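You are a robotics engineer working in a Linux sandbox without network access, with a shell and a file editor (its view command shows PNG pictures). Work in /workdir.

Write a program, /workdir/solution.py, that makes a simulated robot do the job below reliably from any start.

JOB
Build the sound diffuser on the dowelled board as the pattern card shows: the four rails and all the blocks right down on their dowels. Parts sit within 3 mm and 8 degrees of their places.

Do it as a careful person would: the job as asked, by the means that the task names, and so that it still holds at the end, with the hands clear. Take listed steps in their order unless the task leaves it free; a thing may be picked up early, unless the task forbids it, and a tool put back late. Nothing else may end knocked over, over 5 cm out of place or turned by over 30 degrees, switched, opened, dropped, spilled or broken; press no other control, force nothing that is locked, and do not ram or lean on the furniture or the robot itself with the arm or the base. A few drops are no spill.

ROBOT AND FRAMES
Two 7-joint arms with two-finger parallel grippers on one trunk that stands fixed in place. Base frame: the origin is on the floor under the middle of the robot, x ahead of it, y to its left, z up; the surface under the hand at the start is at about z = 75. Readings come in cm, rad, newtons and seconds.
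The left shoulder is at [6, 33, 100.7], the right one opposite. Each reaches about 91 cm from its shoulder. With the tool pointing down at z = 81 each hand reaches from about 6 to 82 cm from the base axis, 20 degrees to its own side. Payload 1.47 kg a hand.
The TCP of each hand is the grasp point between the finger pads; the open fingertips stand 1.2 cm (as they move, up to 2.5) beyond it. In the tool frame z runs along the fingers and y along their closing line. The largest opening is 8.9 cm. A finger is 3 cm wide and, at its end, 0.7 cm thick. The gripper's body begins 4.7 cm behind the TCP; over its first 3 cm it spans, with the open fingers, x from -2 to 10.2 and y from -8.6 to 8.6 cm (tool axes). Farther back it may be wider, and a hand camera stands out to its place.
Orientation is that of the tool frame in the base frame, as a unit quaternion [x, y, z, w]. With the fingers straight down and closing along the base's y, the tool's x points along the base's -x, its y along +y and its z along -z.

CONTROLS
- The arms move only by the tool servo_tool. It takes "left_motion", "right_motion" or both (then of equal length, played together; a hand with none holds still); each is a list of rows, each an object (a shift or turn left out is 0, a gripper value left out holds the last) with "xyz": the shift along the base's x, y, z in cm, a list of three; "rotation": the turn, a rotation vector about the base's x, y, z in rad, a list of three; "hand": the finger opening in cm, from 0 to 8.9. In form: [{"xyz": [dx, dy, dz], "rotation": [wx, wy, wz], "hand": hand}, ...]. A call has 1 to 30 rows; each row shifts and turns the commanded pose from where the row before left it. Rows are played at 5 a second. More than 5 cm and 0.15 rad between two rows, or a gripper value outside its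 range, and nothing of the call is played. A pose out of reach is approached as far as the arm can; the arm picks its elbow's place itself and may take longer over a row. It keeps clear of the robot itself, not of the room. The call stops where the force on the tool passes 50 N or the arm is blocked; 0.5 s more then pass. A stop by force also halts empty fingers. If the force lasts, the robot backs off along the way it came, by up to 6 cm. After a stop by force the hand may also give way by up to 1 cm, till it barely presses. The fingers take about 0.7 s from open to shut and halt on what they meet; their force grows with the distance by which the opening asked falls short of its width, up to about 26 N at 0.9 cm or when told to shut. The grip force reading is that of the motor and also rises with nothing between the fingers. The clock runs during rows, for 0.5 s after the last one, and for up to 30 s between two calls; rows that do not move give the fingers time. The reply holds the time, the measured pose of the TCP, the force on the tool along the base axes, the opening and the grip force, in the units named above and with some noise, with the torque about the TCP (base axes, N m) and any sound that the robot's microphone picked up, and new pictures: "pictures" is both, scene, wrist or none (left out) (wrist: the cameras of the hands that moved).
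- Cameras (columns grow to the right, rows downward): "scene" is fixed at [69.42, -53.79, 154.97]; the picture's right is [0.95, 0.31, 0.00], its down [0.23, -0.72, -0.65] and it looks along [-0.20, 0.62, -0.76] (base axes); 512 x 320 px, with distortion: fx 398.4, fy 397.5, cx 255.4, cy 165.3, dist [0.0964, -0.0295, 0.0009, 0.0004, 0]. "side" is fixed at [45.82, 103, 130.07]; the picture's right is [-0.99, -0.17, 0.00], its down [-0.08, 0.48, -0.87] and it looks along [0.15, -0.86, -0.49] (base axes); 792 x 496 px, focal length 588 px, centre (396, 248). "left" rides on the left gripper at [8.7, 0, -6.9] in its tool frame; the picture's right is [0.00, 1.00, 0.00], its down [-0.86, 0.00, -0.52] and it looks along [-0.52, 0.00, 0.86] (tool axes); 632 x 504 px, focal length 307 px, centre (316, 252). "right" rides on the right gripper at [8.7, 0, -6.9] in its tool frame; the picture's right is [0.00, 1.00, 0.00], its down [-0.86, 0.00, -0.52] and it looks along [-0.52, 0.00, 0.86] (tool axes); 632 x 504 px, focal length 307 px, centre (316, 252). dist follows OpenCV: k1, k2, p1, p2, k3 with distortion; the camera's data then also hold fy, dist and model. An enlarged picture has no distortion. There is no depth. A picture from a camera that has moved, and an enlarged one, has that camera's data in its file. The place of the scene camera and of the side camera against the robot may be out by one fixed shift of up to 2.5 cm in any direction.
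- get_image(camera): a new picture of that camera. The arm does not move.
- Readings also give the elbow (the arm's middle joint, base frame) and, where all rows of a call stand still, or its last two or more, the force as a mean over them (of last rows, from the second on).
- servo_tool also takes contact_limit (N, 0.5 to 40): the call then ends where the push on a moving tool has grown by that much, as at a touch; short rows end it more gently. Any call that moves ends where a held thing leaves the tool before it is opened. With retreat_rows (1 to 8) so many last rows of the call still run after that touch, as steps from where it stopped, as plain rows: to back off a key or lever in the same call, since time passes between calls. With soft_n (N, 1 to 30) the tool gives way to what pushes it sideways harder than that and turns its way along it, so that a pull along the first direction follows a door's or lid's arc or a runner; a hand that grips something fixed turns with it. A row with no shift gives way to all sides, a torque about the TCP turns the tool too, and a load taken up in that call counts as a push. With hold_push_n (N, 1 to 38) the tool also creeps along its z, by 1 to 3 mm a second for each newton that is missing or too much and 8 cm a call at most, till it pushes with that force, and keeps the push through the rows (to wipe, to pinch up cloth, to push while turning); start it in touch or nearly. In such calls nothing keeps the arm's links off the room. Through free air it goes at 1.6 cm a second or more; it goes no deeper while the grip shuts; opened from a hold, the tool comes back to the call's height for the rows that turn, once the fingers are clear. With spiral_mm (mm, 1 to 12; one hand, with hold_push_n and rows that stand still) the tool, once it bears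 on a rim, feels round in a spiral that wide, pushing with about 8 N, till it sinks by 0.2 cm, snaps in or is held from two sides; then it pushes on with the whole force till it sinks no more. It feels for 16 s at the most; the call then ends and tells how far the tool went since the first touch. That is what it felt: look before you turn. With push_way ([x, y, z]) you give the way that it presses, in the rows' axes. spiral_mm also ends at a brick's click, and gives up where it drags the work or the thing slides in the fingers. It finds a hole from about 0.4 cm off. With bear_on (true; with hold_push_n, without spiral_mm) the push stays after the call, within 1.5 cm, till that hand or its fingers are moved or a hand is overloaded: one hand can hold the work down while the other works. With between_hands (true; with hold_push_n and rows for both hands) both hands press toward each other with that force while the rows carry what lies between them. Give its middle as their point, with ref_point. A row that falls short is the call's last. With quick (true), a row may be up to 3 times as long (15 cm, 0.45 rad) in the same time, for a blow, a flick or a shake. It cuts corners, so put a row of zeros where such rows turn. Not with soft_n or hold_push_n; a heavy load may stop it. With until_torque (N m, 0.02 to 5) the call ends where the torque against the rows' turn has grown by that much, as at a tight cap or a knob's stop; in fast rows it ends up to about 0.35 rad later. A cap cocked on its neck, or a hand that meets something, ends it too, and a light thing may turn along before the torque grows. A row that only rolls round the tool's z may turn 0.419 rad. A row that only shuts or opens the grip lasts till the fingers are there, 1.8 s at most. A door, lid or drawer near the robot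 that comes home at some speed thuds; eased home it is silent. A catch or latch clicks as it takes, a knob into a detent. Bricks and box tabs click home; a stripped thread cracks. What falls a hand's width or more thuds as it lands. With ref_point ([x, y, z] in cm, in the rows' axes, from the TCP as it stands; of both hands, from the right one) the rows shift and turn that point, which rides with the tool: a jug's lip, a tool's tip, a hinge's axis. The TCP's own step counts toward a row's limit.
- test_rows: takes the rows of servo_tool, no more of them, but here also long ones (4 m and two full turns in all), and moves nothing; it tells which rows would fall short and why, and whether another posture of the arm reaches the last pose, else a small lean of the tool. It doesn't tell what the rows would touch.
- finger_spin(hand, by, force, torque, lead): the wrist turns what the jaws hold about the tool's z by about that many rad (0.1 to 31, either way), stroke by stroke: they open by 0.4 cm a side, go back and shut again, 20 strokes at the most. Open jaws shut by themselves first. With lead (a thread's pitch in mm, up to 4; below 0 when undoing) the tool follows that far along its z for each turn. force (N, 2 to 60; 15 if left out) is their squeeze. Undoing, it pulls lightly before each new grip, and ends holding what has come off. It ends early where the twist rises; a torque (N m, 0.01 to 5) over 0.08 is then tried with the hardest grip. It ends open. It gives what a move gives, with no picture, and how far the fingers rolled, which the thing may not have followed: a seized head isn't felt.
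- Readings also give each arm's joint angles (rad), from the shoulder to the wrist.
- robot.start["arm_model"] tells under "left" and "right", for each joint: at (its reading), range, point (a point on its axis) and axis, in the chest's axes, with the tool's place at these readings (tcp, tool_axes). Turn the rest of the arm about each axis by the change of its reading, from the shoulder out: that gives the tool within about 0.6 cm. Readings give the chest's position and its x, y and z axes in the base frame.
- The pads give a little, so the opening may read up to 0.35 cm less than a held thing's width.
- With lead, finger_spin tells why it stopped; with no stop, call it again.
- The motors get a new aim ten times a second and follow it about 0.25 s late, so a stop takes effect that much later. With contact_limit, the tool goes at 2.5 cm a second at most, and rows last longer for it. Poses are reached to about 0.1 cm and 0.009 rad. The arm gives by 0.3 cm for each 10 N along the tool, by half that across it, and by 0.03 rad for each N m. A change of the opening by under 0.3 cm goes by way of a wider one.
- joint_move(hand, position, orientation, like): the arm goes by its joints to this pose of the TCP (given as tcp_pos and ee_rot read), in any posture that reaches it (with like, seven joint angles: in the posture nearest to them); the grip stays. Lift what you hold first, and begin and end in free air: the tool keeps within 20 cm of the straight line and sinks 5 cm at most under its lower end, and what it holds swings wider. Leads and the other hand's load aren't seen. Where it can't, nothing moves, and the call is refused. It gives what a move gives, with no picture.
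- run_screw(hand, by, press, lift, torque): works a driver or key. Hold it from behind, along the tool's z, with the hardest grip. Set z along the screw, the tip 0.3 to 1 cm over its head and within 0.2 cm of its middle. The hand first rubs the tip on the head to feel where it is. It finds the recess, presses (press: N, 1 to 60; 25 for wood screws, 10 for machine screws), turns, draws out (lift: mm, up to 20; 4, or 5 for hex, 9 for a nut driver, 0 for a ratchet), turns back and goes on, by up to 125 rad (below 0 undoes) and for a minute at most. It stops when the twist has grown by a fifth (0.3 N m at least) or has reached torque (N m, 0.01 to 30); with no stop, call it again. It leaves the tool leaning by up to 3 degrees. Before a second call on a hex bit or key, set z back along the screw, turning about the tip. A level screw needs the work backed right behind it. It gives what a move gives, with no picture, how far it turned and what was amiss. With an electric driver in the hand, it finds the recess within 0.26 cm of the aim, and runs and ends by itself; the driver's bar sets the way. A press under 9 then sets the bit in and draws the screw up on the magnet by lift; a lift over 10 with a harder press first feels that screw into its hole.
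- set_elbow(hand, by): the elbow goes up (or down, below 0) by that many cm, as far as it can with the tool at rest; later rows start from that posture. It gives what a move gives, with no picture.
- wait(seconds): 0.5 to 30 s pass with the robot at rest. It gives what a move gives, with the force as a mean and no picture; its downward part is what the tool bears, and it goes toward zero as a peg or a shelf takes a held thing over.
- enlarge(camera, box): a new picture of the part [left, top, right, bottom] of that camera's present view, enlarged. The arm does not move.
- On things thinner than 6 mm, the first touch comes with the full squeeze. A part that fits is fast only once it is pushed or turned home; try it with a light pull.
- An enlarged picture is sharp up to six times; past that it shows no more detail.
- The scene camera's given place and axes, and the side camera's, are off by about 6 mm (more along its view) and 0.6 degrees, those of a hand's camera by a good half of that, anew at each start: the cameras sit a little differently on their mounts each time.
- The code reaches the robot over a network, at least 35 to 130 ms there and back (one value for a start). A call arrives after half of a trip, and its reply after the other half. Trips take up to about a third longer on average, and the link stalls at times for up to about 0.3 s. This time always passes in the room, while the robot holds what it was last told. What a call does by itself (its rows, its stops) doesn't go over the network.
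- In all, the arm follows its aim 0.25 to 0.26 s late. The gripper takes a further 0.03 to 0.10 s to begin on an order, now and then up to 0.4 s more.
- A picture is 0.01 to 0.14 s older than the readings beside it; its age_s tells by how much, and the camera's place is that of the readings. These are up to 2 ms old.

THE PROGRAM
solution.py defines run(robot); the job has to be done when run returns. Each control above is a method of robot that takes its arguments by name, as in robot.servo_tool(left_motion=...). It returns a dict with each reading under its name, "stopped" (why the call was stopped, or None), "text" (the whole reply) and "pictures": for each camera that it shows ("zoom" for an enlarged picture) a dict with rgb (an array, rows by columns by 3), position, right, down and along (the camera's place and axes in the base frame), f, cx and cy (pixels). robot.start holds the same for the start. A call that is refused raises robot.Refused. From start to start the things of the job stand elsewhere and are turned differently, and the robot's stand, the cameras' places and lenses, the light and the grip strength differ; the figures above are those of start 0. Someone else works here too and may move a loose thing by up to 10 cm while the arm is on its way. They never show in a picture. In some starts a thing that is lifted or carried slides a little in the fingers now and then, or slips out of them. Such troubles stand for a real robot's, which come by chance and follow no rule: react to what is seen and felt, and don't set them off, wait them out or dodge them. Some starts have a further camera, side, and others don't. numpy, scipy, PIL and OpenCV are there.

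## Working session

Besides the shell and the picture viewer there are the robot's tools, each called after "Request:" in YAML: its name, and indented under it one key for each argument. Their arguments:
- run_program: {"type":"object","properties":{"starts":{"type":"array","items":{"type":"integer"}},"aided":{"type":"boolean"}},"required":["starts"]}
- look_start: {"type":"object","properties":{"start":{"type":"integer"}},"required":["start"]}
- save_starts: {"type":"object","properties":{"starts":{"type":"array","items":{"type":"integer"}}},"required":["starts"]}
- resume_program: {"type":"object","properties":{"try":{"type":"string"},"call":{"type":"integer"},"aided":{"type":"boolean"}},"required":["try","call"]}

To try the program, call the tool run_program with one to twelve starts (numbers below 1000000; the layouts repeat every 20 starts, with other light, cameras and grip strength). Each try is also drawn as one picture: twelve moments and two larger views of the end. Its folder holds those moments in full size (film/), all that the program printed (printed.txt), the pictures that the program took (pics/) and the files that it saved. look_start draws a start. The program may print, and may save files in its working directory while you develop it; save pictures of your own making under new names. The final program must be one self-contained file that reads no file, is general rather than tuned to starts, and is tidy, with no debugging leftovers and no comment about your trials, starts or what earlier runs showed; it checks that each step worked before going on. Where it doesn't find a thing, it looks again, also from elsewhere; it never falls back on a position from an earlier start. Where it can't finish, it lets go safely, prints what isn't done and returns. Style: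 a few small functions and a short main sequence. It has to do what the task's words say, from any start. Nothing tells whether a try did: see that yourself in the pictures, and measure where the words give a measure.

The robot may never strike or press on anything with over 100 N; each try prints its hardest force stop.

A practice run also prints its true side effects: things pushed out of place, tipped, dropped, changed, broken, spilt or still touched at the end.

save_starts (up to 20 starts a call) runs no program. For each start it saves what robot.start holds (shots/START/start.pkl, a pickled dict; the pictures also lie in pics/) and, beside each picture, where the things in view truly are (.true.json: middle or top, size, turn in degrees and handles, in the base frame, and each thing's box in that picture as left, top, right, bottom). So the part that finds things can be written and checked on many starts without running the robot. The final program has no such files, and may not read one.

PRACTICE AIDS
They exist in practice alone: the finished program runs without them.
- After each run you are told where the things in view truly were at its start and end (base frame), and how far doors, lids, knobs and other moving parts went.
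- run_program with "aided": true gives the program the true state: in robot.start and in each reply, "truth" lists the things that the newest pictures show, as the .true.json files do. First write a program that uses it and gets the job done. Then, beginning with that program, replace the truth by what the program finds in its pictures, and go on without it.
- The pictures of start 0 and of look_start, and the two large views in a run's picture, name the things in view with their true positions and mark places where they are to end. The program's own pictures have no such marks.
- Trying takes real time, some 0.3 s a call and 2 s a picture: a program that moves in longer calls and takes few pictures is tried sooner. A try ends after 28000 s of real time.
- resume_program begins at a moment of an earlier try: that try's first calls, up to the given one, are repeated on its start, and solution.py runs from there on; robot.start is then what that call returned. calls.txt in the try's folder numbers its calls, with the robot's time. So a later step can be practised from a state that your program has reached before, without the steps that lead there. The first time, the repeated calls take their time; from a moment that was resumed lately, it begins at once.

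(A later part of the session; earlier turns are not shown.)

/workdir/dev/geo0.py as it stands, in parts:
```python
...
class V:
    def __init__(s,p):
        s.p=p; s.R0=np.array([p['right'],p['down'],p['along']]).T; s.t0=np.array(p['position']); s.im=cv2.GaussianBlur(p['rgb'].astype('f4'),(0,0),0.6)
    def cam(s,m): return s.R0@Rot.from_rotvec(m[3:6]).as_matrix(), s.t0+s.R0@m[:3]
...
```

View /workdir/pics/a.png

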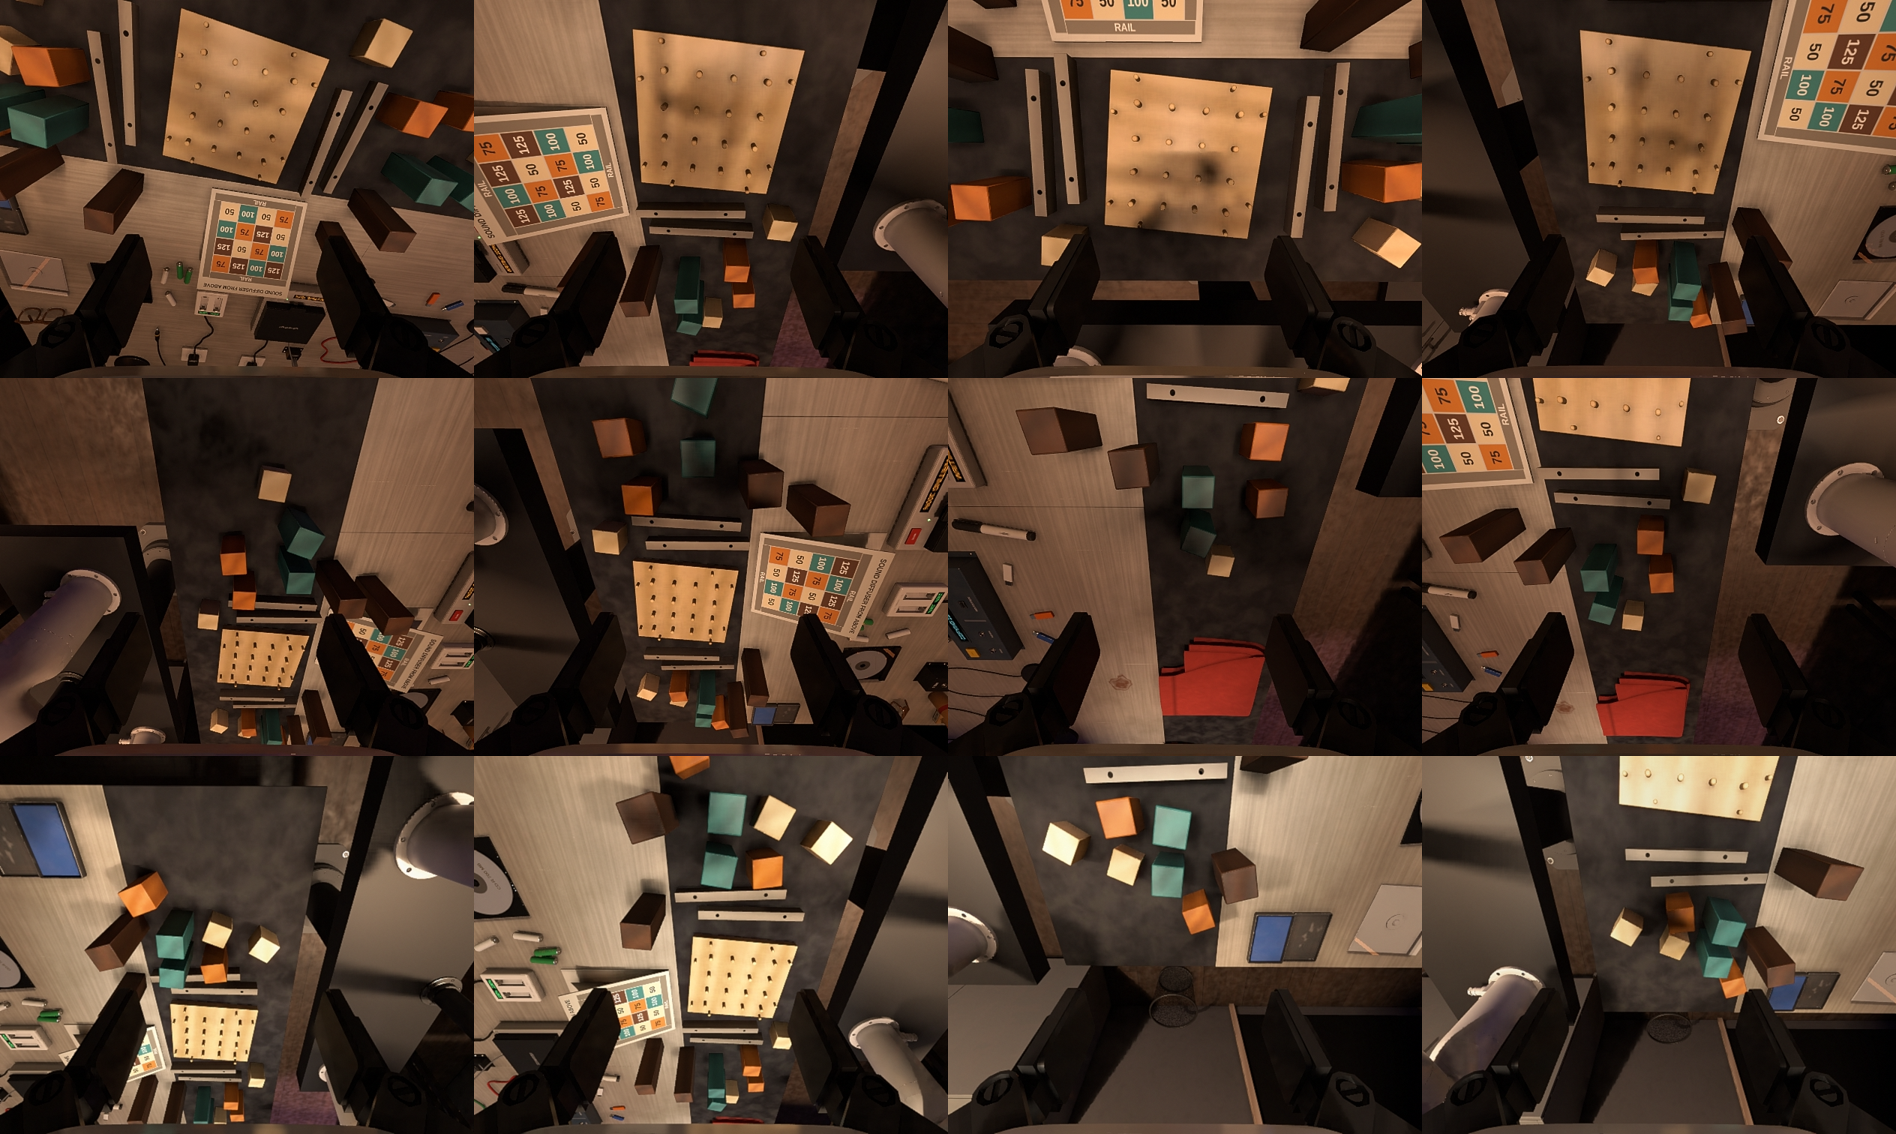

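```bash
cd /workdir; mkdir -p src; cat > src/a_model.py <<'E'
"""Builds the sound diffuser: four rails, then the blocks from the shortest to the tallest.

All parts are found and followed with the hand cameras, by fitting their edges. Lengths are in cm,
angles in degrees, and a pose is a 4 x 4 matrix in the base frame.
"""
import itertools

import cv2
import numpy as np
from scipy.optimize import linear_sum_assignment
from scipy.spatial.transform import Rotation

TABLE = 75.0
BOARD_SIZE = (20.64, 20.64, 1.8)
DOWEL_HEIGHT = 1.7
PITCH = 4.32
RAIL_LINE, RAIL_SHIFT, RAIL_HOLE = 9.52, 0.8, 6.03
WIDTH = 4.12
SIZES = {"rail": (18.8, 1.6, 2.6), "cream": (WIDTH, WIDTH, 5.0), "orange": (WIDTH, WIDTH, 7.5),
         "teal": (WIDTH, WIDTH, 10.0), "brown": (WIDTH, WIDTH, 12.5)}
COLOURS = ("cream", "orange", "teal", "brown")


class Trouble(Exception):
    """A step did not work."""


# ---------------------------------------------------------------- shapes

def frame(position=(0, 0, 0), yaw=0.0, pitch=0.0):
    pose = np.eye(4)
    pose[:3, :3] = Rotation.from_euler("ZY", [yaw, pitch], degrees=True).as_matrix()
    pose[:3, 3] = position
    return pose


def twist(step):
    """The pose reached by a shift and a rotation vector (rad), given as six numbers."""
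    pose = frame(step[:3])
    pose[:3, :3] = Rotation.from_rotvec(step[3:]).as_matrix()
    return pose


def inverse(pose):
    return np.linalg.inv(pose)


def apply(pose, points):
    return np.asarray(points) @ pose[:3, :3].T + pose[:3, 3]


def unit(vectors):
    return vectors / np.maximum(np.linalg.norm(vectors, axis=-1, keepdims=True), 1e-9)


def heading(pose):
    return np.degrees(np.arctan2(pose[1, 0], pose[0, 0]))


def wrap(angle, period=360):
    return (angle + period / 2) % period - period / 2


def ring(centre, radius, angles):
    """Points and tangents of a level circle."""
    out = np.c_[np.cos(angles), np.sin(angles), 0 * angles]
    return centre + radius * out, np.cross([0, 0, 1], out)


class Box:
    """A box with slightly rounded edges; its pose is that of its middle."""

    def __init__(self, pose, size, rounding=0.0):
        self.pose, self.half, self.rounding = pose, np.array(size) / 2, rounding

    @property
    def centre(self):
        return self.pose[:3, 3]

    def boxes(self):
        return [self]

    def tops(self):
        return [(np.eye(4), self.half)]

    def distance(self, points):
        return np.linalg.norm(np.maximum(abs(apply(inverse(self.pose), points)) - self.half, 0), axis=-1)

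    def hides(self, eye, points):
        local = inverse(self.pose)
        start = apply(local, eye)
        ray = apply(local, points) - start + 1e-9
        near, far = (-self.half - start) / ray, (self.half - start) / ray
        enter, leave = np.minimum(near, far).max(1), np.maximum(near, far).min(1)
        return (enter < leave) & (enter < 0.995) & (leave > 0)

    def contour(self, view):
        """Points and tangents along the edges that face the camera."""
        eye = apply(inverse(self.pose), view.eye)
        reach = np.linalg.norm(eye)
        points, tangents = [], []
        for a, sb, sc in itertools.product(range(3), (-1, 1), (-1, 1)):
            along, nb, nc = np.roll(np.eye(3), -a, 0) * [[1], [sb], [sc]]
            corner = (nb + nc) * self.half
            facing = np.array([(eye - corner) @ nb, (eye - corner) @ nc])
            widths = facing * 2 * abs(np.array([nc, nb]) @ self.half) * view.f / reach ** 2
            if facing.max() <= 0 or ((widths > 0) & (widths < 2.5)).any():
                continue
            out = unit(nb + nc) if facing.min() > 0 else unit(abs(facing[1]) * nb + abs(facing[0]) * nc)
            count = int(np.clip(2 * self.half[a] * view.f / reach / 7, 3, 24))
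            steps = np.linspace(-1, 1, count) * (self.half[a] - 0.35)
            points.append(corner + self.rounding * (out - nb - nc) + np.outer(steps, along))
            tangents.append(np.tile(along, (count, 1)))
        return self.in_base(points, tangents)

    def in_base(self, points, tangents):
        empty = [np.zeros((0, 3))]
        return apply(self.pose, np.vstack(empty + points)), np.vstack(empty + tangents) @ self.pose[:3, :3].T


class Part(Box):
    """A rail or a block; its z points away from the face that goes onto the board."""

    def __init__(self, kind, pose):
        super().__init__(pose, SIZES[kind], 0.06 if kind == "rail" else 0.1)
        self.kind = kind

    def contour(self, view):
        points, tangents = super().contour(view)
        if self.kind == "rail" and apply(inverse(self.pose), view.eye)[2] > self.half[2]:
            holes = [ring([x, 0, self.half[2]], 0.33, np.arange(8) * np.pi / 4) for x in (-RAIL_HOLE, RAIL_HOLE)]
            more = self.in_base(*map(list, zip(*holes)))
            points, tangents = np.vstack([points, more[0]]), np.vstack([tangents, more[1]])
        return points, tangents


class Slot:
    """The place of one part, in the board's frame."""

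    def __init__(self, kind, x, y, yaw=0):
        self.kind, self.filled = kind, False
        self.pose = frame((x, y, (BOARD_SIZE[2] + SIZES[kind][2]) / 2), yaw)

    def dowels(self):
        spots = ((-RAIL_HOLE, 0.3), (RAIL_HOLE, 0.3)) if self.kind == "rail" else ((0, 0.4),)
        return [(apply(self.pose, [x, 0, -SIZES[self.kind][2] / 2]), radius) for x, radius in spots]


class Board(Box):
    """The board with its dowels and with the parts that sit on it."""

    def __init__(self, pose):
        super().__init__(pose, BOARD_SIZE, 0.06)
        self.kind = "board"
        sides = [frame(yaw=yaw) @ frame((RAIL_LINE, RAIL_SHIFT, 0), 90) for yaw in (0, 90, 180, 270)]
        self.rails = [Slot("rail", *side[:2, 3], heading(side)) for side in sides]
        self.lay_out([["cream"] * 4] * 4)

    def lay_out(self, pattern):
        self.slots = self.rails + [Slot(pattern[i][j], (i - 1.5) * PITCH, (j - 1.5) * PITCH)
                                   for i in range(4) for j in range(4)]

    def part_in(self, slot):
        return Part(slot.kind, self.pose @ slot.pose)

    def boxes(self):
        return [self] + [self.part_in(slot) for slot in self.slots if slot.filled]

    def tops(self):
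        return super().tops() + [(slot.pose, np.array(SIZES[slot.kind]) / 2) for slot in self.slots if slot.filled]

    def contour(self, view):
        eye = apply(inverse(self.pose), view.eye)
        points, tangents = [], []
        for foot, radius in (dowel for slot in self.slots if not slot.filled for dowel in slot.dowels()):
            ray = eye - foot
            if np.hypot(*ray[:2]) > 0.25 * ray[2]:
                bearing = np.arctan2(ray[1], ray[0])
                arc, arc_tangents = ring(foot, radius, bearing + np.array([-0.7, 0, 0.7]))
                flanks = ring(foot, radius, bearing + np.array([-1, 1]) * np.pi / 2)[0]
                points += [arc, flanks + [0, 0, 0.4], flanks + [0, 0, 0.9]]
                tangents += [arc_tangents, np.tile([0, 0, 1.0], (4, 1))]
        pieces = [super().contour(view), self.in_base(points, tangents)]
        pieces += [part.contour(view) for part in self.boxes()[1:]]
        return np.vstack([piece[0] for piece in pieces]), np.vstack([piece[1] for piece in pieces])


def fingertip(opening):
    """How far the fingertips stand beyond the TCP."""
    return np.sqrt(5.5 ** 2 - (opening / 2 - 0.9) ** 2) - 3.0


def gripper_boxes(tool, opening):
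    """The parts of the gripper that its camera can see."""
    tip, side = fingertip(opening), opening / 2
    shapes = [((0, 0, -9.5), (4.6, 10.6, 9.8))]
    for sign in (-1, 1):
        shapes += [((0, sign * (side + 0.65), tip - 2.4), (3.4, 1.4, 5.1)),
                   ((0, sign * (side + 2.4), tip - 6.5), (4.0, 5.4, 5.2))]
    return [Box(tool @ frame(middle), size) for middle, size in shapes]

E
cat > src/b_vision.py <<'E'

# ---------------------------------------------------------------- seeing

ON_TABLE = np.eye(6)[[0, 1, 5]]
CELL = 0.2


class View:
    """A hand camera's picture. `camera.mount` is the measured error of that camera's given pose."""

    def __init__(self, picture, camera, tool, opening):
        self.camera, self.tool, self.gripper = camera, tool, gripper_boxes(tool, opening)
        self.given = frame(picture["position"])
        axes = np.array([picture["right"], picture["down"], picture["along"]]).T
        self.given[:3, :3] = Rotation.from_matrix(axes).as_matrix()
        self.f, self.middle = picture["f"], np.array([picture["cx"], picture["cy"]]) - 0.5
        self.image = cv2.GaussianBlur(np.asarray(picture["rgb"], np.float32), (0, 0), 0.7)

    @property
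    def pose(self):
        return self.given @ self.camera.mount

    @property
    def eye(self):
        return self.pose[:3, 3]

    def project(self, points):
        local = apply(inverse(self.pose), points)
        return self.f * local[..., :2] / np.maximum(local[..., 2:], 1e-3) + self.middle

    def sees(self, points, others=()):
        seen = (abs(self.project(points) - self.middle) < self.middle - 4).all(1)
        eye = self.eye
        for box in [*self.gripper, *others]:
            seen[seen] = ~box.hides(eye, points[seen])
        return seen

    def sample(self, pixels):
        pixels = np.asarray(pixels, np.float32)
        return cv2.remap(self.image, pixels[..., 0], pixels[..., 1], cv2.INTER_LINEAR,
                         borderMode=cv2.BORDER_REPLICATE)


class Edges:
    """The picture's contrast across the visible edges of a body, up to `reach` pixels to each side."""

    def __init__(self, view, body, others, reach):
        points, tangents = body.contour(view)
        seen = view.sees(points, [box for other in {body, *others} for box in other.boxes()])
        points, tangents = points[seen], tangents[seen]
        self.count, self.offsets = len(points), np.arange(-reach, reach + 0.25, 0.5)
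        if not self.count:
            return
        pixels = view.project(points)
        along = unit(view.project(points + 0.01 * tangents) - pixels)
        across = along @ [[0, 1], [-1, 0]]
        line = pixels[:, None] + np.arange(-reach - 1, reach + 1.25, 0.5)[:, None] * across[:, None]
        colours = sum(view.sample(line + k * along[:, None]) for k in (-1.5, 0, 1.5)) / 3
        self.slope = np.linalg.norm(colours[:, 4:] - colours[:, :-4], axis=2)
        self.contrast = self.slope / (np.linalg.norm(colours[:, 2:-2], axis=2) + 35)
        local = apply(inverse(view.pose), points)
        gradient = np.c_[across, -(across * local[:, :2]).sum(1) / local[:, 2]] * view.f / local[:, 2:]
        self.by_mount = -np.c_[gradient, np.cross(local, gradient)]
        local, gradient = apply(inverse(body.pose), points), gradient @ view.pose[:3, :3].T @ body.pose[:3, :3]
        self.by_body = np.c_[gradient, np.cross(local, gradient)]

    def peaks(self):
        """Per point: the offset of the clearest edge near by, and how clear it is (0 to 1)."""
        left, middle, right = self.slope[:, :-2], self.slope[:, 1:-1], self.slope[:, 2:]
        offsets = self.offsets[1:-1] + 0.25 * (left - right) / np.minimum(left - 2 * middle + right, -1e-6)
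        contrast = self.contrast[:, 1:-1] * ((middle >= left) & (middle >= right))
        best = (contrast / (1 + (self.offsets[1:-1] / self.offsets[-1] * 2) ** 2)).argmax(1)
        rows = np.arange(self.count)
        clear = np.clip((contrast[rows, best] - 0.025) / 0.1, 0, 1)
        return np.where(clear > 0, offsets[rows, best], 0), clear


def edges_in(views, body, others, reach):
    return [edges for edges in (Edges(view, body, others, reach) for view in views) if edges.count]


def sweep(body, views, others, moves, spans):
    """Moves the body to where its edges match best, by up to `spans` along each of its `moves`."""
    found = edges_in(views, body, others, 40)
    if not found:
        return
    rates = np.vstack([edges.by_body for edges in found]) @ moves.T
    contrast = np.vstack([edges.contrast for edges in found])
    contrast = np.sqrt(np.minimum(contrast, 0.4))
    contrast = cv2.GaussianBlur(contrast, (9, 1), 1.5) - cv2.GaussianBlur(contrast, (41, 1), 8)
    counts = np.clip(np.percentile(abs(rates), 85, axis=0) * spans / 1.5, 1, 12).astype(int)
    grid = np.array(list(itertools.product(*(np.linspace(-s, s, 2 * n + 1) for s, n in zip(spans, counts)))))
    keep = np.arange(0, len(rates), len(rates) // 400 + 1)
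    columns = np.clip(np.rint(rates[keep] @ grid.T * 2 + 80), 0, 160).astype(int)
    body.pose = body.pose @ twist(grid[contrast[keep[:, None], columns].sum(0).argmax()] @ moves)


def solve(rates, offsets, clear, stiffness):
    """A robust least-squares step."""
    step = np.zeros(rates.shape[1])
    for tolerance in (3, 1.5, 0.8, 0.5, 0.5):
        weights = clear / (1 + ((offsets - rates @ step) / tolerance) ** 2)
        step = np.linalg.solve(rates.T * weights @ rates + np.diag(stiffness), rates.T @ (weights * offsets))
    return step


def match(body, views, others):
    """How much of the body's outline the pictures show (0 to 1), and at how many points they could."""
    peaks = [edges.peaks() for edges in edges_in(views, body, others, 3)]
    if not peaks:
        return 0.0, 0
    offsets, clear = np.hstack(peaks)
    return float(np.mean(clear * (abs(offsets) < 1.3))), len(clear)


def fit(body, views, others=(), moves=ON_TABLE, spans=(0.6, 0.6, 0.1)):
    """Fits the body's pose to the pictures and tells how well it then matches."""
    sweep(body, views, others, moves, np.array(spans))
    for reach in (4, 3, 2):
        found = edges_in(views, body, others, reach)
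        if found:
            rates = np.vstack([edges.by_body for edges in found]) @ moves.T
            offsets, clear = np.hstack([edges.peaks() for edges in found])
            body.pose = body.pose @ twist(solve(rates, offsets, clear, 1 / np.square(spans)) @ moves)
    return match(body, views, others)[0]


def fit_mount(camera, board, views, others, moves):
    """Fits the camera's mount, and the board along its `moves`, to pictures of the board."""
    for reach in (9, 7, 5, 4, 3, 2, 2):
        found = edges_in(views, board, others, reach)
        if found:
            rates = np.vstack([np.c_[edges.by_mount, edges.by_body @ moves.T] for edges in found])
            offsets, clear = np.hstack([edges.peaks() for edges in found])
            step = solve(rates, offsets, clear, np.r_[[10] * 3, [1e4] * 3, [10] * len(moves)])
            camera.mount = camera.mount @ twist(step[:6])
            board.pose = board.pose @ twist(step[6:] @ moves)
    return match(board, views, others)[0]


def edge_field(views, xs, ys, z):
    """The edges that the pictures agree on in the level plane z, as complex numbers of twice their direction."""
    grid = np.stack([*np.meshgrid(xs, ys, indexing="ij"), np.full((len(xs), len(ys)), z)], -1)
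    total, cover = np.zeros(grid.shape[:2], np.complex64), np.zeros(grid.shape[:2], np.float32)
    for view in views:
        coarse = grid[2::4, 2::4]
        steep = np.clip((unit(view.eye - coarse)[..., 2] - 0.45) / 0.35, 0, 1)
        weight = steep * view.sees(coarse.reshape(-1, 3)).reshape(steep.shape)
        if not weight.any():
            continue
        weight = cv2.resize(cv2.erode(weight.astype(np.float32), None), grid.shape[1::-1])
        plane = view.sample(view.project(grid))
        slope = cv2.Sobel(plane, -1, 0, 1, scale=0.25) + 1j * cv2.Sobel(plane, -1, 1, 0, scale=0.25)
        field = (slope ** 2).sum(2) / (np.linalg.norm(plane, axis=2) + 35) ** 2
        total += weight * field / (abs(field) + 0.03)
        cover += weight
    field = total / (cover + 0.3)
    return cv2.GaussianBlur(field.real, (0, 0), 1) + 1j * cv2.GaussianBlur(field.imag, (0, 0), 1)


def top_sides(body, yaw):
    """The sides of the body's top faces at that yaw: height, direction of the normal, and points."""
    for (pose, half), (axis, sign) in itertools.product(body.tops(), itertools.product((0, 1), (-1, 1))):
        pose = frame(yaw=yaw) @ pose
        points = np.zeros((int(3 + 1.2 * half[1 - axis]), 3))
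        points[:, axis], points[:, 2] = sign * half[axis], half[2]
        points[:, 1 - axis] = np.linspace(-1, 1, len(points)) * (half[1 - axis] - 0.4)
        points = apply(pose, points)
        yield round(body.centre[2] + points[0, 2], 1), np.radians(heading(pose) + 90 * axis), points[:, :2]


def search(body, views, area, yaws, count):
    """The likeliest poses of a level body in the area (x from, x to, y from, y to), with their scores."""
    pad = int(np.hypot(*body.half[:2]) / CELL) + 2
    xs, ys = (np.arange(low - pad * CELL, high + pad * CELL, CELL) for low, high in (area[:2], area[2:]))
    rows, columns = len(xs) - 2 * pad, len(ys) - 2 * pad
    fields, best, best_yaw = {}, np.zeros((rows, columns), np.float32), np.zeros((rows, columns))
    for yaw in yaws:
        sides = []
        for z, normal, points in top_sides(body, yaw):
            if z not in fields:
                fields[z] = edge_field(views, xs, ys, z)
            line = sum(fields[z][i:i + rows, j:j + columns] for i, j in np.rint(points / CELL).astype(int) + pad)
            sides.append(np.sqrt(np.maximum((line * np.complex64(np.exp(-2j * normal))).real / len(points), 0)))
        score = np.mean(sides, 0) ** 2
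        best_yaw[score > best] = yaw
        best = np.maximum(best, score)
    peaks = np.argwhere((best == cv2.dilate(best, np.ones((9, 9)))) & (best > 0.03))
    peaks = sorted(map(tuple, peaks), key=lambda peak: -best[peak])[:count]
    return [(best[i, j], frame((xs[i + pad], ys[j + pad], body.centre[2]), best_yaw[i, j])) for i, j in peaks]

E
cat > dev/common.py <<'E'
import sys,pickle,glob,time,json
import numpy as np,cv2
np.set_printoptions(suppress=True,linewidth=200,precision=3)
for f in sorted(glob.glob('/workdir/src/*.py')): exec(compile(open(f).read(),f,'exec'))
class Cam:
    def __init__(s): s.mount=np.eye(4)
def toolpose(r,h):
    T=frame(r[h+'_tcp_pos']);T[:3,:3]=Rotation.from_quat(r[h+'_ee_rot']).as_matrix();return T
def load(run):
    L=pickle.load(open(run+'/log.pkl','rb'));C={'left':Cam(),'right':Cam()};V=[]
    for tag,cam,box,p,r,truth in L:
        v=View(p,C[cam],toolpose(r,cam),r[cam+'_opening']);v.tag=tag;v.name=cam;v.truth=truth;v.rgb=p['rgb'];V.append(v)
    return C,V
def truth_of(s):
    T={}
    for f in glob.glob(f'/workdir/shots/{s%20}/pics/*.true.json'):
        for t in json.load(open(f))['things']: T[(t['name'],tuple(t['centre']))]=t
    return list(T.values())
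def draw(v,bodies,others=(),scale=1,gamma=.7):
    im=(255*(np.clip(v.image,0,255)/255)**gamma).astype('u1')
    if scale!=1: im=cv2.resize(im,None,fx=scale,fy=scale,interpolation=cv2.INTER_CUBIC)
    for b in bodies:
        P,T=b.contour(v)
        s=v.sees(P,[x for o in {b,*others,*bodies} for x in o.boxes()])
        for q in v.project(P[s]): cv2.circle(im,tuple(np.round(((q+.5)*scale-.5)*16).astype(int)),12,(0,255,0),-1,cv2.LINE_AA,4)
    return im
def save(ims,cols,name='pics/a.png'):
    ims=list(ims)
    while len(ims)%cols: ims.append(ims[0]*0)
    cv2.imwrite('/workdir/'+name,np.vstack([np.hstack(ims[i:i+cols]) for i in range(0,len(ims),cols)])[...,::-1])
def mstr(M): return f"{M[:3,3].round(3)} {np.degrees(Rotation.from_matrix(M[:3,:3]).as_rotvec()).round(2)}"
E
cat > dev/t1.py <<'E'
exec(open('/workdir/dev/common.py').read())
for s in map(int,sys.argv[1:]):
    C,V=load(f'runs/005_start{s}');T=truth_of(s);tb=[t for t in T if 'board' in t['name']][0]
    t0=time.time()
    b=Board(frame((0,0,TABLE+.9)))
    c=search(b,V[:1],(25,75,-30,50),range(-45,45,3),3)
    print(s,[(round(float(a),2),p[:2,3].round(1),round(heading(p))) for a,p in c],time.time()-t0)
    b.pose=c[0][1]; q=fit(b,V[:1])
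    q2=fit_mount(C['left'],b,V[:4],[],np.eye(6)[[0,1,2,5]])
    print('  q',round(q,2),round(q2,2),b.centre,round(heading(b.pose),2),tb['centre'],tb['yaw'],'mount',mstr(C['left'].mount),[round(match(b,[v],[])[0],2) for v in V[:8]])
    q3=fit_mount(C['right'],b,V[8:],[],np.zeros((0,6)))
    print('  right',round(q3,2),mstr(C['right'].mount),time.time()-t0)
    B=b.centre;area=(B[0]-25,B[0]+30,B[1]-55,B[1]+55)
    for k in SIZES:
        p=Part(k,frame((0,0,TABLE+SIZES[k][2]/2)))
        c=search(p,V,area,range(-90,90,3) if k=='rail' else range(-45,45,6),7)
        out=[]
        for a,pose in c:
            p=Part(k,pose);q=fit(p,V)
            d=min([(np.linalg.norm(p.centre-t['centre']),wrap(heading(p.pose)-t['yaw'],90)) for t in T])
            out.append(f"{a:.2f}/{q:.2f}"+(f"({d[0]:.2f},{d[1]:.1f})" if d[0]<.6 else ''))
        print('   ',k,' '.join(out))
    print(time.time()-t0)
E
python3 dev/t1.py 0 2 19
```

```text
0 [(0.46, array([55.8, 17.8]), -6), (0.22, array([56.4, 12.8]), 0), (0.21, array([56.4, 21.8]), 0)] 0.48323893547058105
  q 0.96 0.98 [55.757 17.996 76.037] -5.47 [55.8, 18.0, 76.7] -96.0 mount [ 0.003 -0.188  0.196] [-0.03  0.65 -0.56] [0.98, 0.99, 0.98, 0.98, 0.51, 0.94, 0.0, 0.74]
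  right 0.94 [-0.472  0.064  0.38 ] [-0.1  -0.2  -0.15] 1.1153769493103027
    rail 0.62/0.84(0.17,0.2) 0.61/0.82(0.13,0.4) 0.61/0.91(0.05,0.4) 0.48/0.78(0.19,-0.1) 0.36/0.38 0.30/0.61 0.28/0.56
    cream 0.70/0.75(0.04,-1.0) 0.65/0.70(0.07,-0.4) 0.64/0.74(0.12,0.7) 0.61/0.82(0.11,0.2) 0.34/0.43 0.33/0.44 0.33/0.37
    orange 0.65/0.81(0.13,-0.8) 0.64/0.72(0.09,-0.2) 0.63/0.83(0.06,-1.1) 0.55/0.70(0.11,-0.1) 0.26/0.19 0.25/0.42 0.23/0.34
    teal 0.57/0.79(0.11,-2.0) 0.53/0.78(0.09,-0.3) 0.49/0.67 0.47/0.77(0.13,-0.8) 0.25/0.15 0.23/0.23 0.21/0.38
    brown 0.48/0.80 0.46/0.68 0.45/0.80 0.44/0.61 0.19/0.13 0.19/0.58 0.18/0.23
11.96620488166809
2 [(0.52, array([53.4,  8.8]), 3), (0.24, array([55.6,  8.8]), 3), (0.23, array([53.2, 12.2]), 3)] 0.40868139266967773
  q 0.63 0.97 [53.516  8.472 76.109] 3.59 [53.6, 8.5, 76.7] -86.0 mount [-0.267  0.197 -0.711] [-0.29 -0.03 -0.07] [0.98, 0.99, 0.94, 0.98, 0.96, 0.98, 0.0, 0.98]
  right 0.9 [ 0.191 -0.259 -0.053] [-0.01  0.16  0.1 ] 1.0311479568481445
    rail 0.63/0.83(0.07,-0.3) 0.55/0.74(0.09,0.2) 0.44/0.76(0.19,-0.0) 0.39/0.83(0.08,0.4) 0.35/0.35 0.32/0.39 0.32/0.52
    cream 0.70/0.85(0.10,-0.0) 0.68/0.86(0.17,0.3) 0.66/0.90(0.17,-0.3) 0.47/0.80(0.07,-1.1) 0.33/0.46 0.33/0.32 0.32/0.46
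    orange 0.68/0.81(0.13,-0.2) 0.67/0.87(0.10,0.2) 0.43/0.95(0.19,-1.2) 0.43/0.87(0.26,1.6) 0.34/0.31 0.29/0.41 0.28/0.48
    teal 0.58/0.86(0.03,-0.6) 0.54/0.90(0.08,-0.2) 0.53/0.87(0.19,-0.0) 0.33/0.27 0.26/0.21 0.21/0.79 0.20/0.24
    brown 0.56/0.91 0.51/0.89 0.32/0.24 0.30/0.33 0.21/0.13 0.19/0.11 0.19/0.32
12.291037559509277
19 [(0.55, array([44.8, 13.2]), -6), (0.24, array([45.2, 17. ]), -6), (0.23, array([47.2, 13. ]), -6)] 0.44778919219970703
  q 0.96 0.98 [44.249 13.187 76.001] -5.65 [44.3, 13.2, 76.7] -96.0 mount [ 0.068 -0.24  -0.661] [ 0.05  0.03 -0.4 ] [0.98, 0.99, 0.97, 0.97, 0.89, 0.97, 0.0, 0.98]
  right 0.98 [ 0.382  0.056 -0.31 ] [-0.13  0.01 -0.34] 1.0251128673553467
    rail 0.63/0.89(0.03,-0.1) 0.62/0.86(0.09,0.1) 0.56/0.77(0.07,0.1) 0.47/0.89(0.02,0.0) 0.40/0.31 0.31/0.62 0.30/0.59
    cream 0.66/0.84(0.11,-0.1) 0.66/0.87(0.06,-0.1) 0.64/0.80(0.06,0.5) 0.64/0.66(0.07,0.8) 0.33/0.45 0.33/0.40 0.31/0.50
    orange 0.67/0.87(0.09,0.6) 0.66/0.81(0.07,0.5) 0.59/0.74(0.09,-0.4) 0.56/0.84(0.06,-0.4) 0.24/0.40 0.24/0.20 0.22/0.38
    teal 0.61/0.71 0.60/0.88(0.09,0.4) 0.57/0.71(0.04,0.9) 0.57/0.89(0.01,-0.4) 0.24/0.46 0.23/0.13 0.23/0.23
    brown 0.51/0.90 0.50/0.93 0.49/0.77 0.45/0.89 0.22/0.32 0.21/0.20 0.20/0.37
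12.926463603973389
```

```bash
cd /workdir; cat > dev/t2.py <<'E'
exec(open('/workdir/dev/common.py').read())
# free: mount6, board xyzyaw, f scale, grid scale, outline
def cols(v,b,reach):
    e=Edges(v,b,[],reach)
    if not e.count: return None
    P,T=b.contour(v);s=v.sees(P,b.boxes());P=P[s]
    z=apply(inverse(v.pose),P)[:,2];L=apply(inverse(b.pose),P)
    fcol=e.by_mount[:,2]*z
    g=e.by_body[:,:3];edge=abs(L[:,:2]).max(1)>10.1
    sc=(g[:,:2]*L[:,:2]).sum(1)
    off,cl=e.peaks();cl=cl*(L[:,2]>0)
    rail=(abs(L[:,:2]).max(1)>8.5)&~edge
    feet=np.array([d[0][:2] for sl in b.slots for d in sl.dowels()]);F=feet[np.linalg.norm(L[:,None,:2]-feet,axis=2).argmin(1)]
    sc2=(g[:,:2]*F).sum(1);rad=(g[:,:2]*unit(L[:,:2]-F)).sum(1)
    return np.c_[e.by_mount,e.by_body[:,[0,1,2,5]],fcol,sc*edge,sc2*(~edge&~rail),sc2*rail,rad*~edge],off,cl
for run in ['003_start0','003_start6']+[f'005_start{s}' for s in (0,2,3,5,10,13,15,19)]:
    C,V=load('runs/'+run);V=[v for v in V if v.name=='left' and v.tag[:2]!='g_']
    tb=[t for t in V[0].truth if 'board' in t['name']][0]
    b=Board(frame((*tb['centre'][:2],TABLE+.9),wrap(tb['yaw'],90)))
    fit_mount(C['left'],b,V,[],np.eye(6)[[0,1,5]])
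    r=[c for c in (cols(v,b,2) for v in V) if c]
    A=np.vstack([c[0] for c in r]);o=np.hstack([c[1] for c in r]);cl=np.hstack([c[2] for c in r])
    print(run,b.centre,round(heading(b.pose),2),tb['centre'][:2],tb['yaw'],mstr(C['left'].mount))
    for st in ([.01]*3+[1]*3+[.01]*4+[1]*4+[.01],[.01]*3+[1]*3+[.01]*4+[1e12]+[1]*3+[.01],[.01]*3+[1]*3+[.01,.01,1e12,.01]+[1e12]+[1]*3+[.01]):
        x=solve(A,o,cl,np.array(st));print('     dz %.3f  f %.4f half %.3f pitch %.4f rail %.3f rad %.3f res %.3f'%(x[8],x[10],10.32*(1+x[11]),4.32*(1+x[12]),9.52*(1+x[13]),x[14],np.median(abs(o-A@x)[cl>.5])))
C,V=load('runs/005_start2');save([cv2.resize(v.rgb,(474,378)) for v in V[8:]],4)
E
python3 dev/t2.py
```

```text
Traceback (most recent call last):
  File "/workdir/dev/t2.py", line 17, in <module>
    C,V=load('runs/'+run);V=[v for v in V if v.name=='left' and v.tag[:2]!='g_']
        ~~~~^^^^^^^^^^^^^
  File "<string>", line 12, in load
KeyError: 'side'
```

View /workdir/pics/a.png

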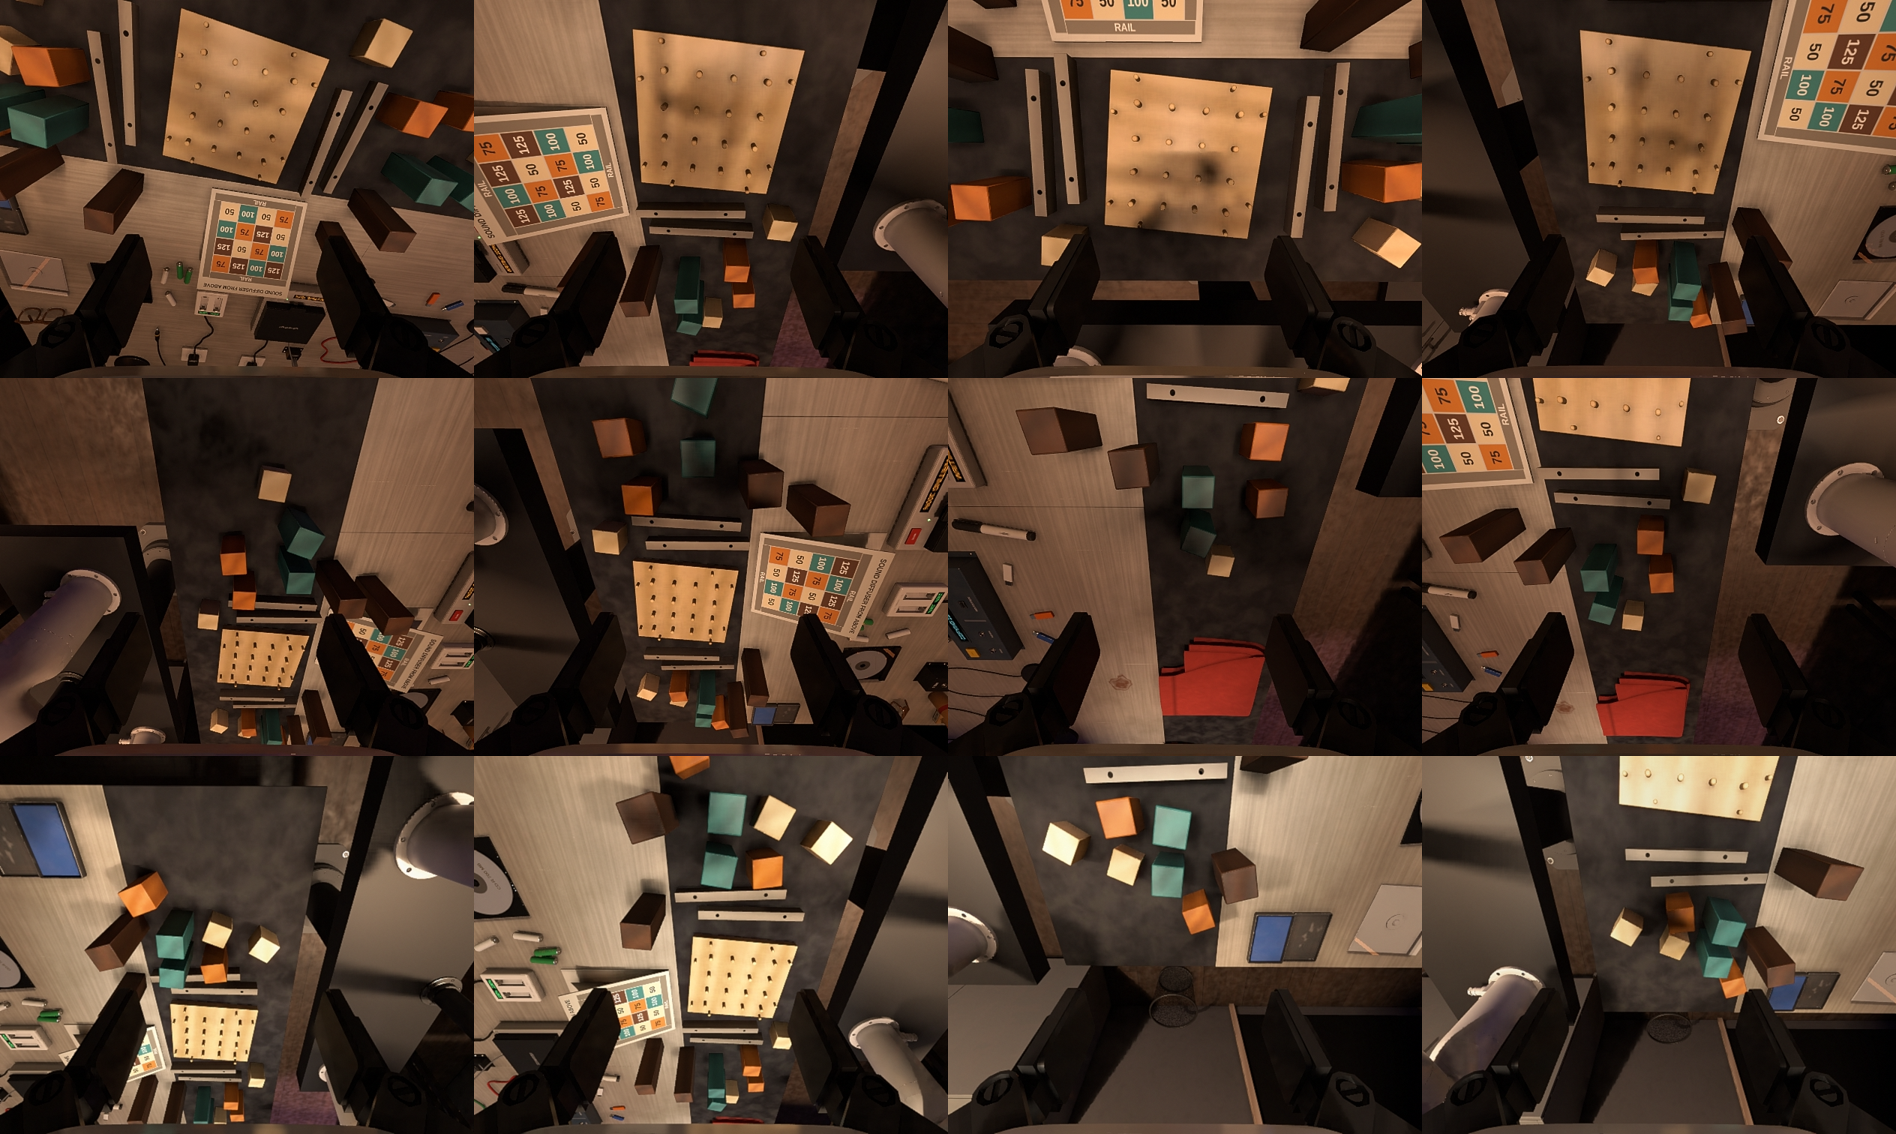

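```bash
cd /workdir; sed -i "s/        v=View(p,C\[cam\]/        if cam not in C: continue\n        v=View(p,C[cam]/" dev/common.py; python3 dev/t2.py
```

```text
003_start0 [55.755 18.012 75.9  ] -6.03 [55.8, 18.0] -96.0 [ 0.088 -0.176  0.327] [ 0.06  0.37 -0.09]
     dz 0.064  f -0.0048 half 10.330 pitch 4.3314 rail 9.540 rad 0.001 res 0.158
     dz 0.096  f -0.0000 half 10.291 pitch 4.3153 rail 9.502 rad -0.001 res 0.158
     dz 0.000  f -0.0000 half 10.348 pitch 4.3403 rail 9.556 rad 0.000 res 0.170
003_start6 [41.104 17.622 75.9  ] -6.57 [41.1, 17.6] -96.0 [ 0.124 -0.3    0.806] [-0.1  -0.05  0.13]
     dz 0.022  f -0.0057 half 10.349 pitch 4.3384 rail 9.555 rad 0.001 res 0.179
     dz 0.059  f -0.0000 half 10.302 pitch 4.3194 rail 9.510 rad -0.001 res 0.189
     dz 0.000  f -0.0000 half 10.337 pitch 4.3345 rail 9.543 rad -0.000 res 0.188
005_start0 [55.765 17.997 75.9  ] -5.81 [55.8, 18.0] -96.0 [ 0.115 -0.164  0.336] [ 0.1  0.4 -0.3]
     dz 0.190  f -0.0008 half 10.264 pitch 4.3071 rail 9.486 rad -0.008 res 0.147
     dz 0.190  f -0.0000 half 10.265 pitch 4.3070 rail 9.486 rad -0.008 res 0.148
     dz 0.000  f -0.0000 half 10.279 pitch 4.3093 rail 9.494 rad -0.013 res 0.173
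005_start2 [53.527  8.465 75.9  ] 3.59 [53.6, 8.5] -86.0 [-0.241  0.24  -0.496] [-0.07 -0.07 -0.1 ]
     dz 0.248  f -0.0007 half 10.271 pitch 4.3082 rail 9.485 rad -0.013 res 0.148
     dz 0.248  f -0.0000 half 10.272 pitch 4.3082 rail 9.485 rad -0.013 res 0.150
     dz 0.000  f 0.0000 half 10.288 pitch 4.3114 rail 9.494 rad -0.020 res 0.186
005_start3 [54.844 24.683 75.9  ] 2.55 [54.9, 24.7] -88.0 [-0.239 -0.034  0.59 ] [-0.03  0.13 -0.38]
     dz 0.148  f 0.0009 half 10.282 pitch 4.3087 rail 9.483 rad -0.017 res 0.172
     dz 0.150  f 0.0000 half 10.281 pitch 4.3085 rail 9.483 rad -0.016 res 0.175
     dz 0.000  f 0.0000 half 10.291 pitch 4.3110 rail 9.490 rad -0.021 res 0.192
005_start5 [55.088 23.842 75.9  ] 6.06 [55.0, 23.9] -84.0 [ 0.041 -0.182 -0.079] [-0.22 -0.27  0.02]
     dz 0.164  f -0.0002 half 10.299 pitch 4.3151 rail 9.491 rad -0.020 res 0.182
     dz 0.164  f -0.0000 half 10.300 pitch 4.3150 rail 9.491 rad -0.020 res 0.181
     dz 0.000  f 0.0000 half 10.311 pitch 4.3171 rail 9.497 rad -0.025 res 0.205
005_start10 [48.622 29.395 75.9  ] -1.02 [48.7, 29.4] -1.0 [ 0.038  0.117 -0.151] [0.02 0.05 0.16]
     dz 0.150  f 0.0005 half 10.288 pitch 4.3112 rail 9.489 rad -0.018 res 0.185
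     dz 0.151  f 0.0000 half 10.287 pitch 4.3111 rail 9.489 rad -0.017 res 0.185
     dz 0.000  f 0.0000 half 10.298 pitch 4.3136 rail 9.495 rad -0.022 res 0.204
005_start13 [52.08   9.288 75.9  ] 1.04 [52.1, 9.3] -89.0 [-0.159 -0.023 -0.374] [ 0.36 -0.28  0.13]
     dz 0.147  f -0.0058 half 10.256 pitch 4.3060 rail 9.481 rad -0.012 res 0.204
     dz 0.140  f -0.0000 half 10.263 pitch 4.3055 rail 9.483 rad -0.013 res 0.202
     dz 0.000  f -0.0000 half 10.272 pitch 4.3067 rail 9.487 rad -0.017 res 0.207
005_start15 [53.562 22.306 75.9  ] -7.17 [53.6, 22.3] -7.0 [-0.028  0.089 -0.146] [-0.02  0.39 -0.03]
     dz 0.077  f 0.0009 half 10.281 pitch 4.3080 rail 9.483 rad -0.017 res 0.179
     dz 0.079  f 0.0000 half 10.280 pitch 4.3079 rail 9.482 rad -0.017 res 0.178
     dz 0.000  f 0.0000 half 10.286 pitch 4.3093 rail 9.486 rad -0.019 res 0.177
005_start19 [44.252 13.186 75.9  ] -5.78 [44.3, 13.2] -96.0 [ 0.086 -0.131 -0.533] [ 0.31 -0.03 -0.28]
     dz 0.157  f -0.0004 half 10.260 pitch 4.3036 rail 9.478 rad -0.011 res 0.145
     dz 0.157  f -0.0000 half 10.260 pitch 4.3035 rail 9.478 rad -0.011 res 0.143
     dz 0.000  f 0.0000 half 10.271 pitch 4.3051 rail 9.484 rad -0.015 res 0.165
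```

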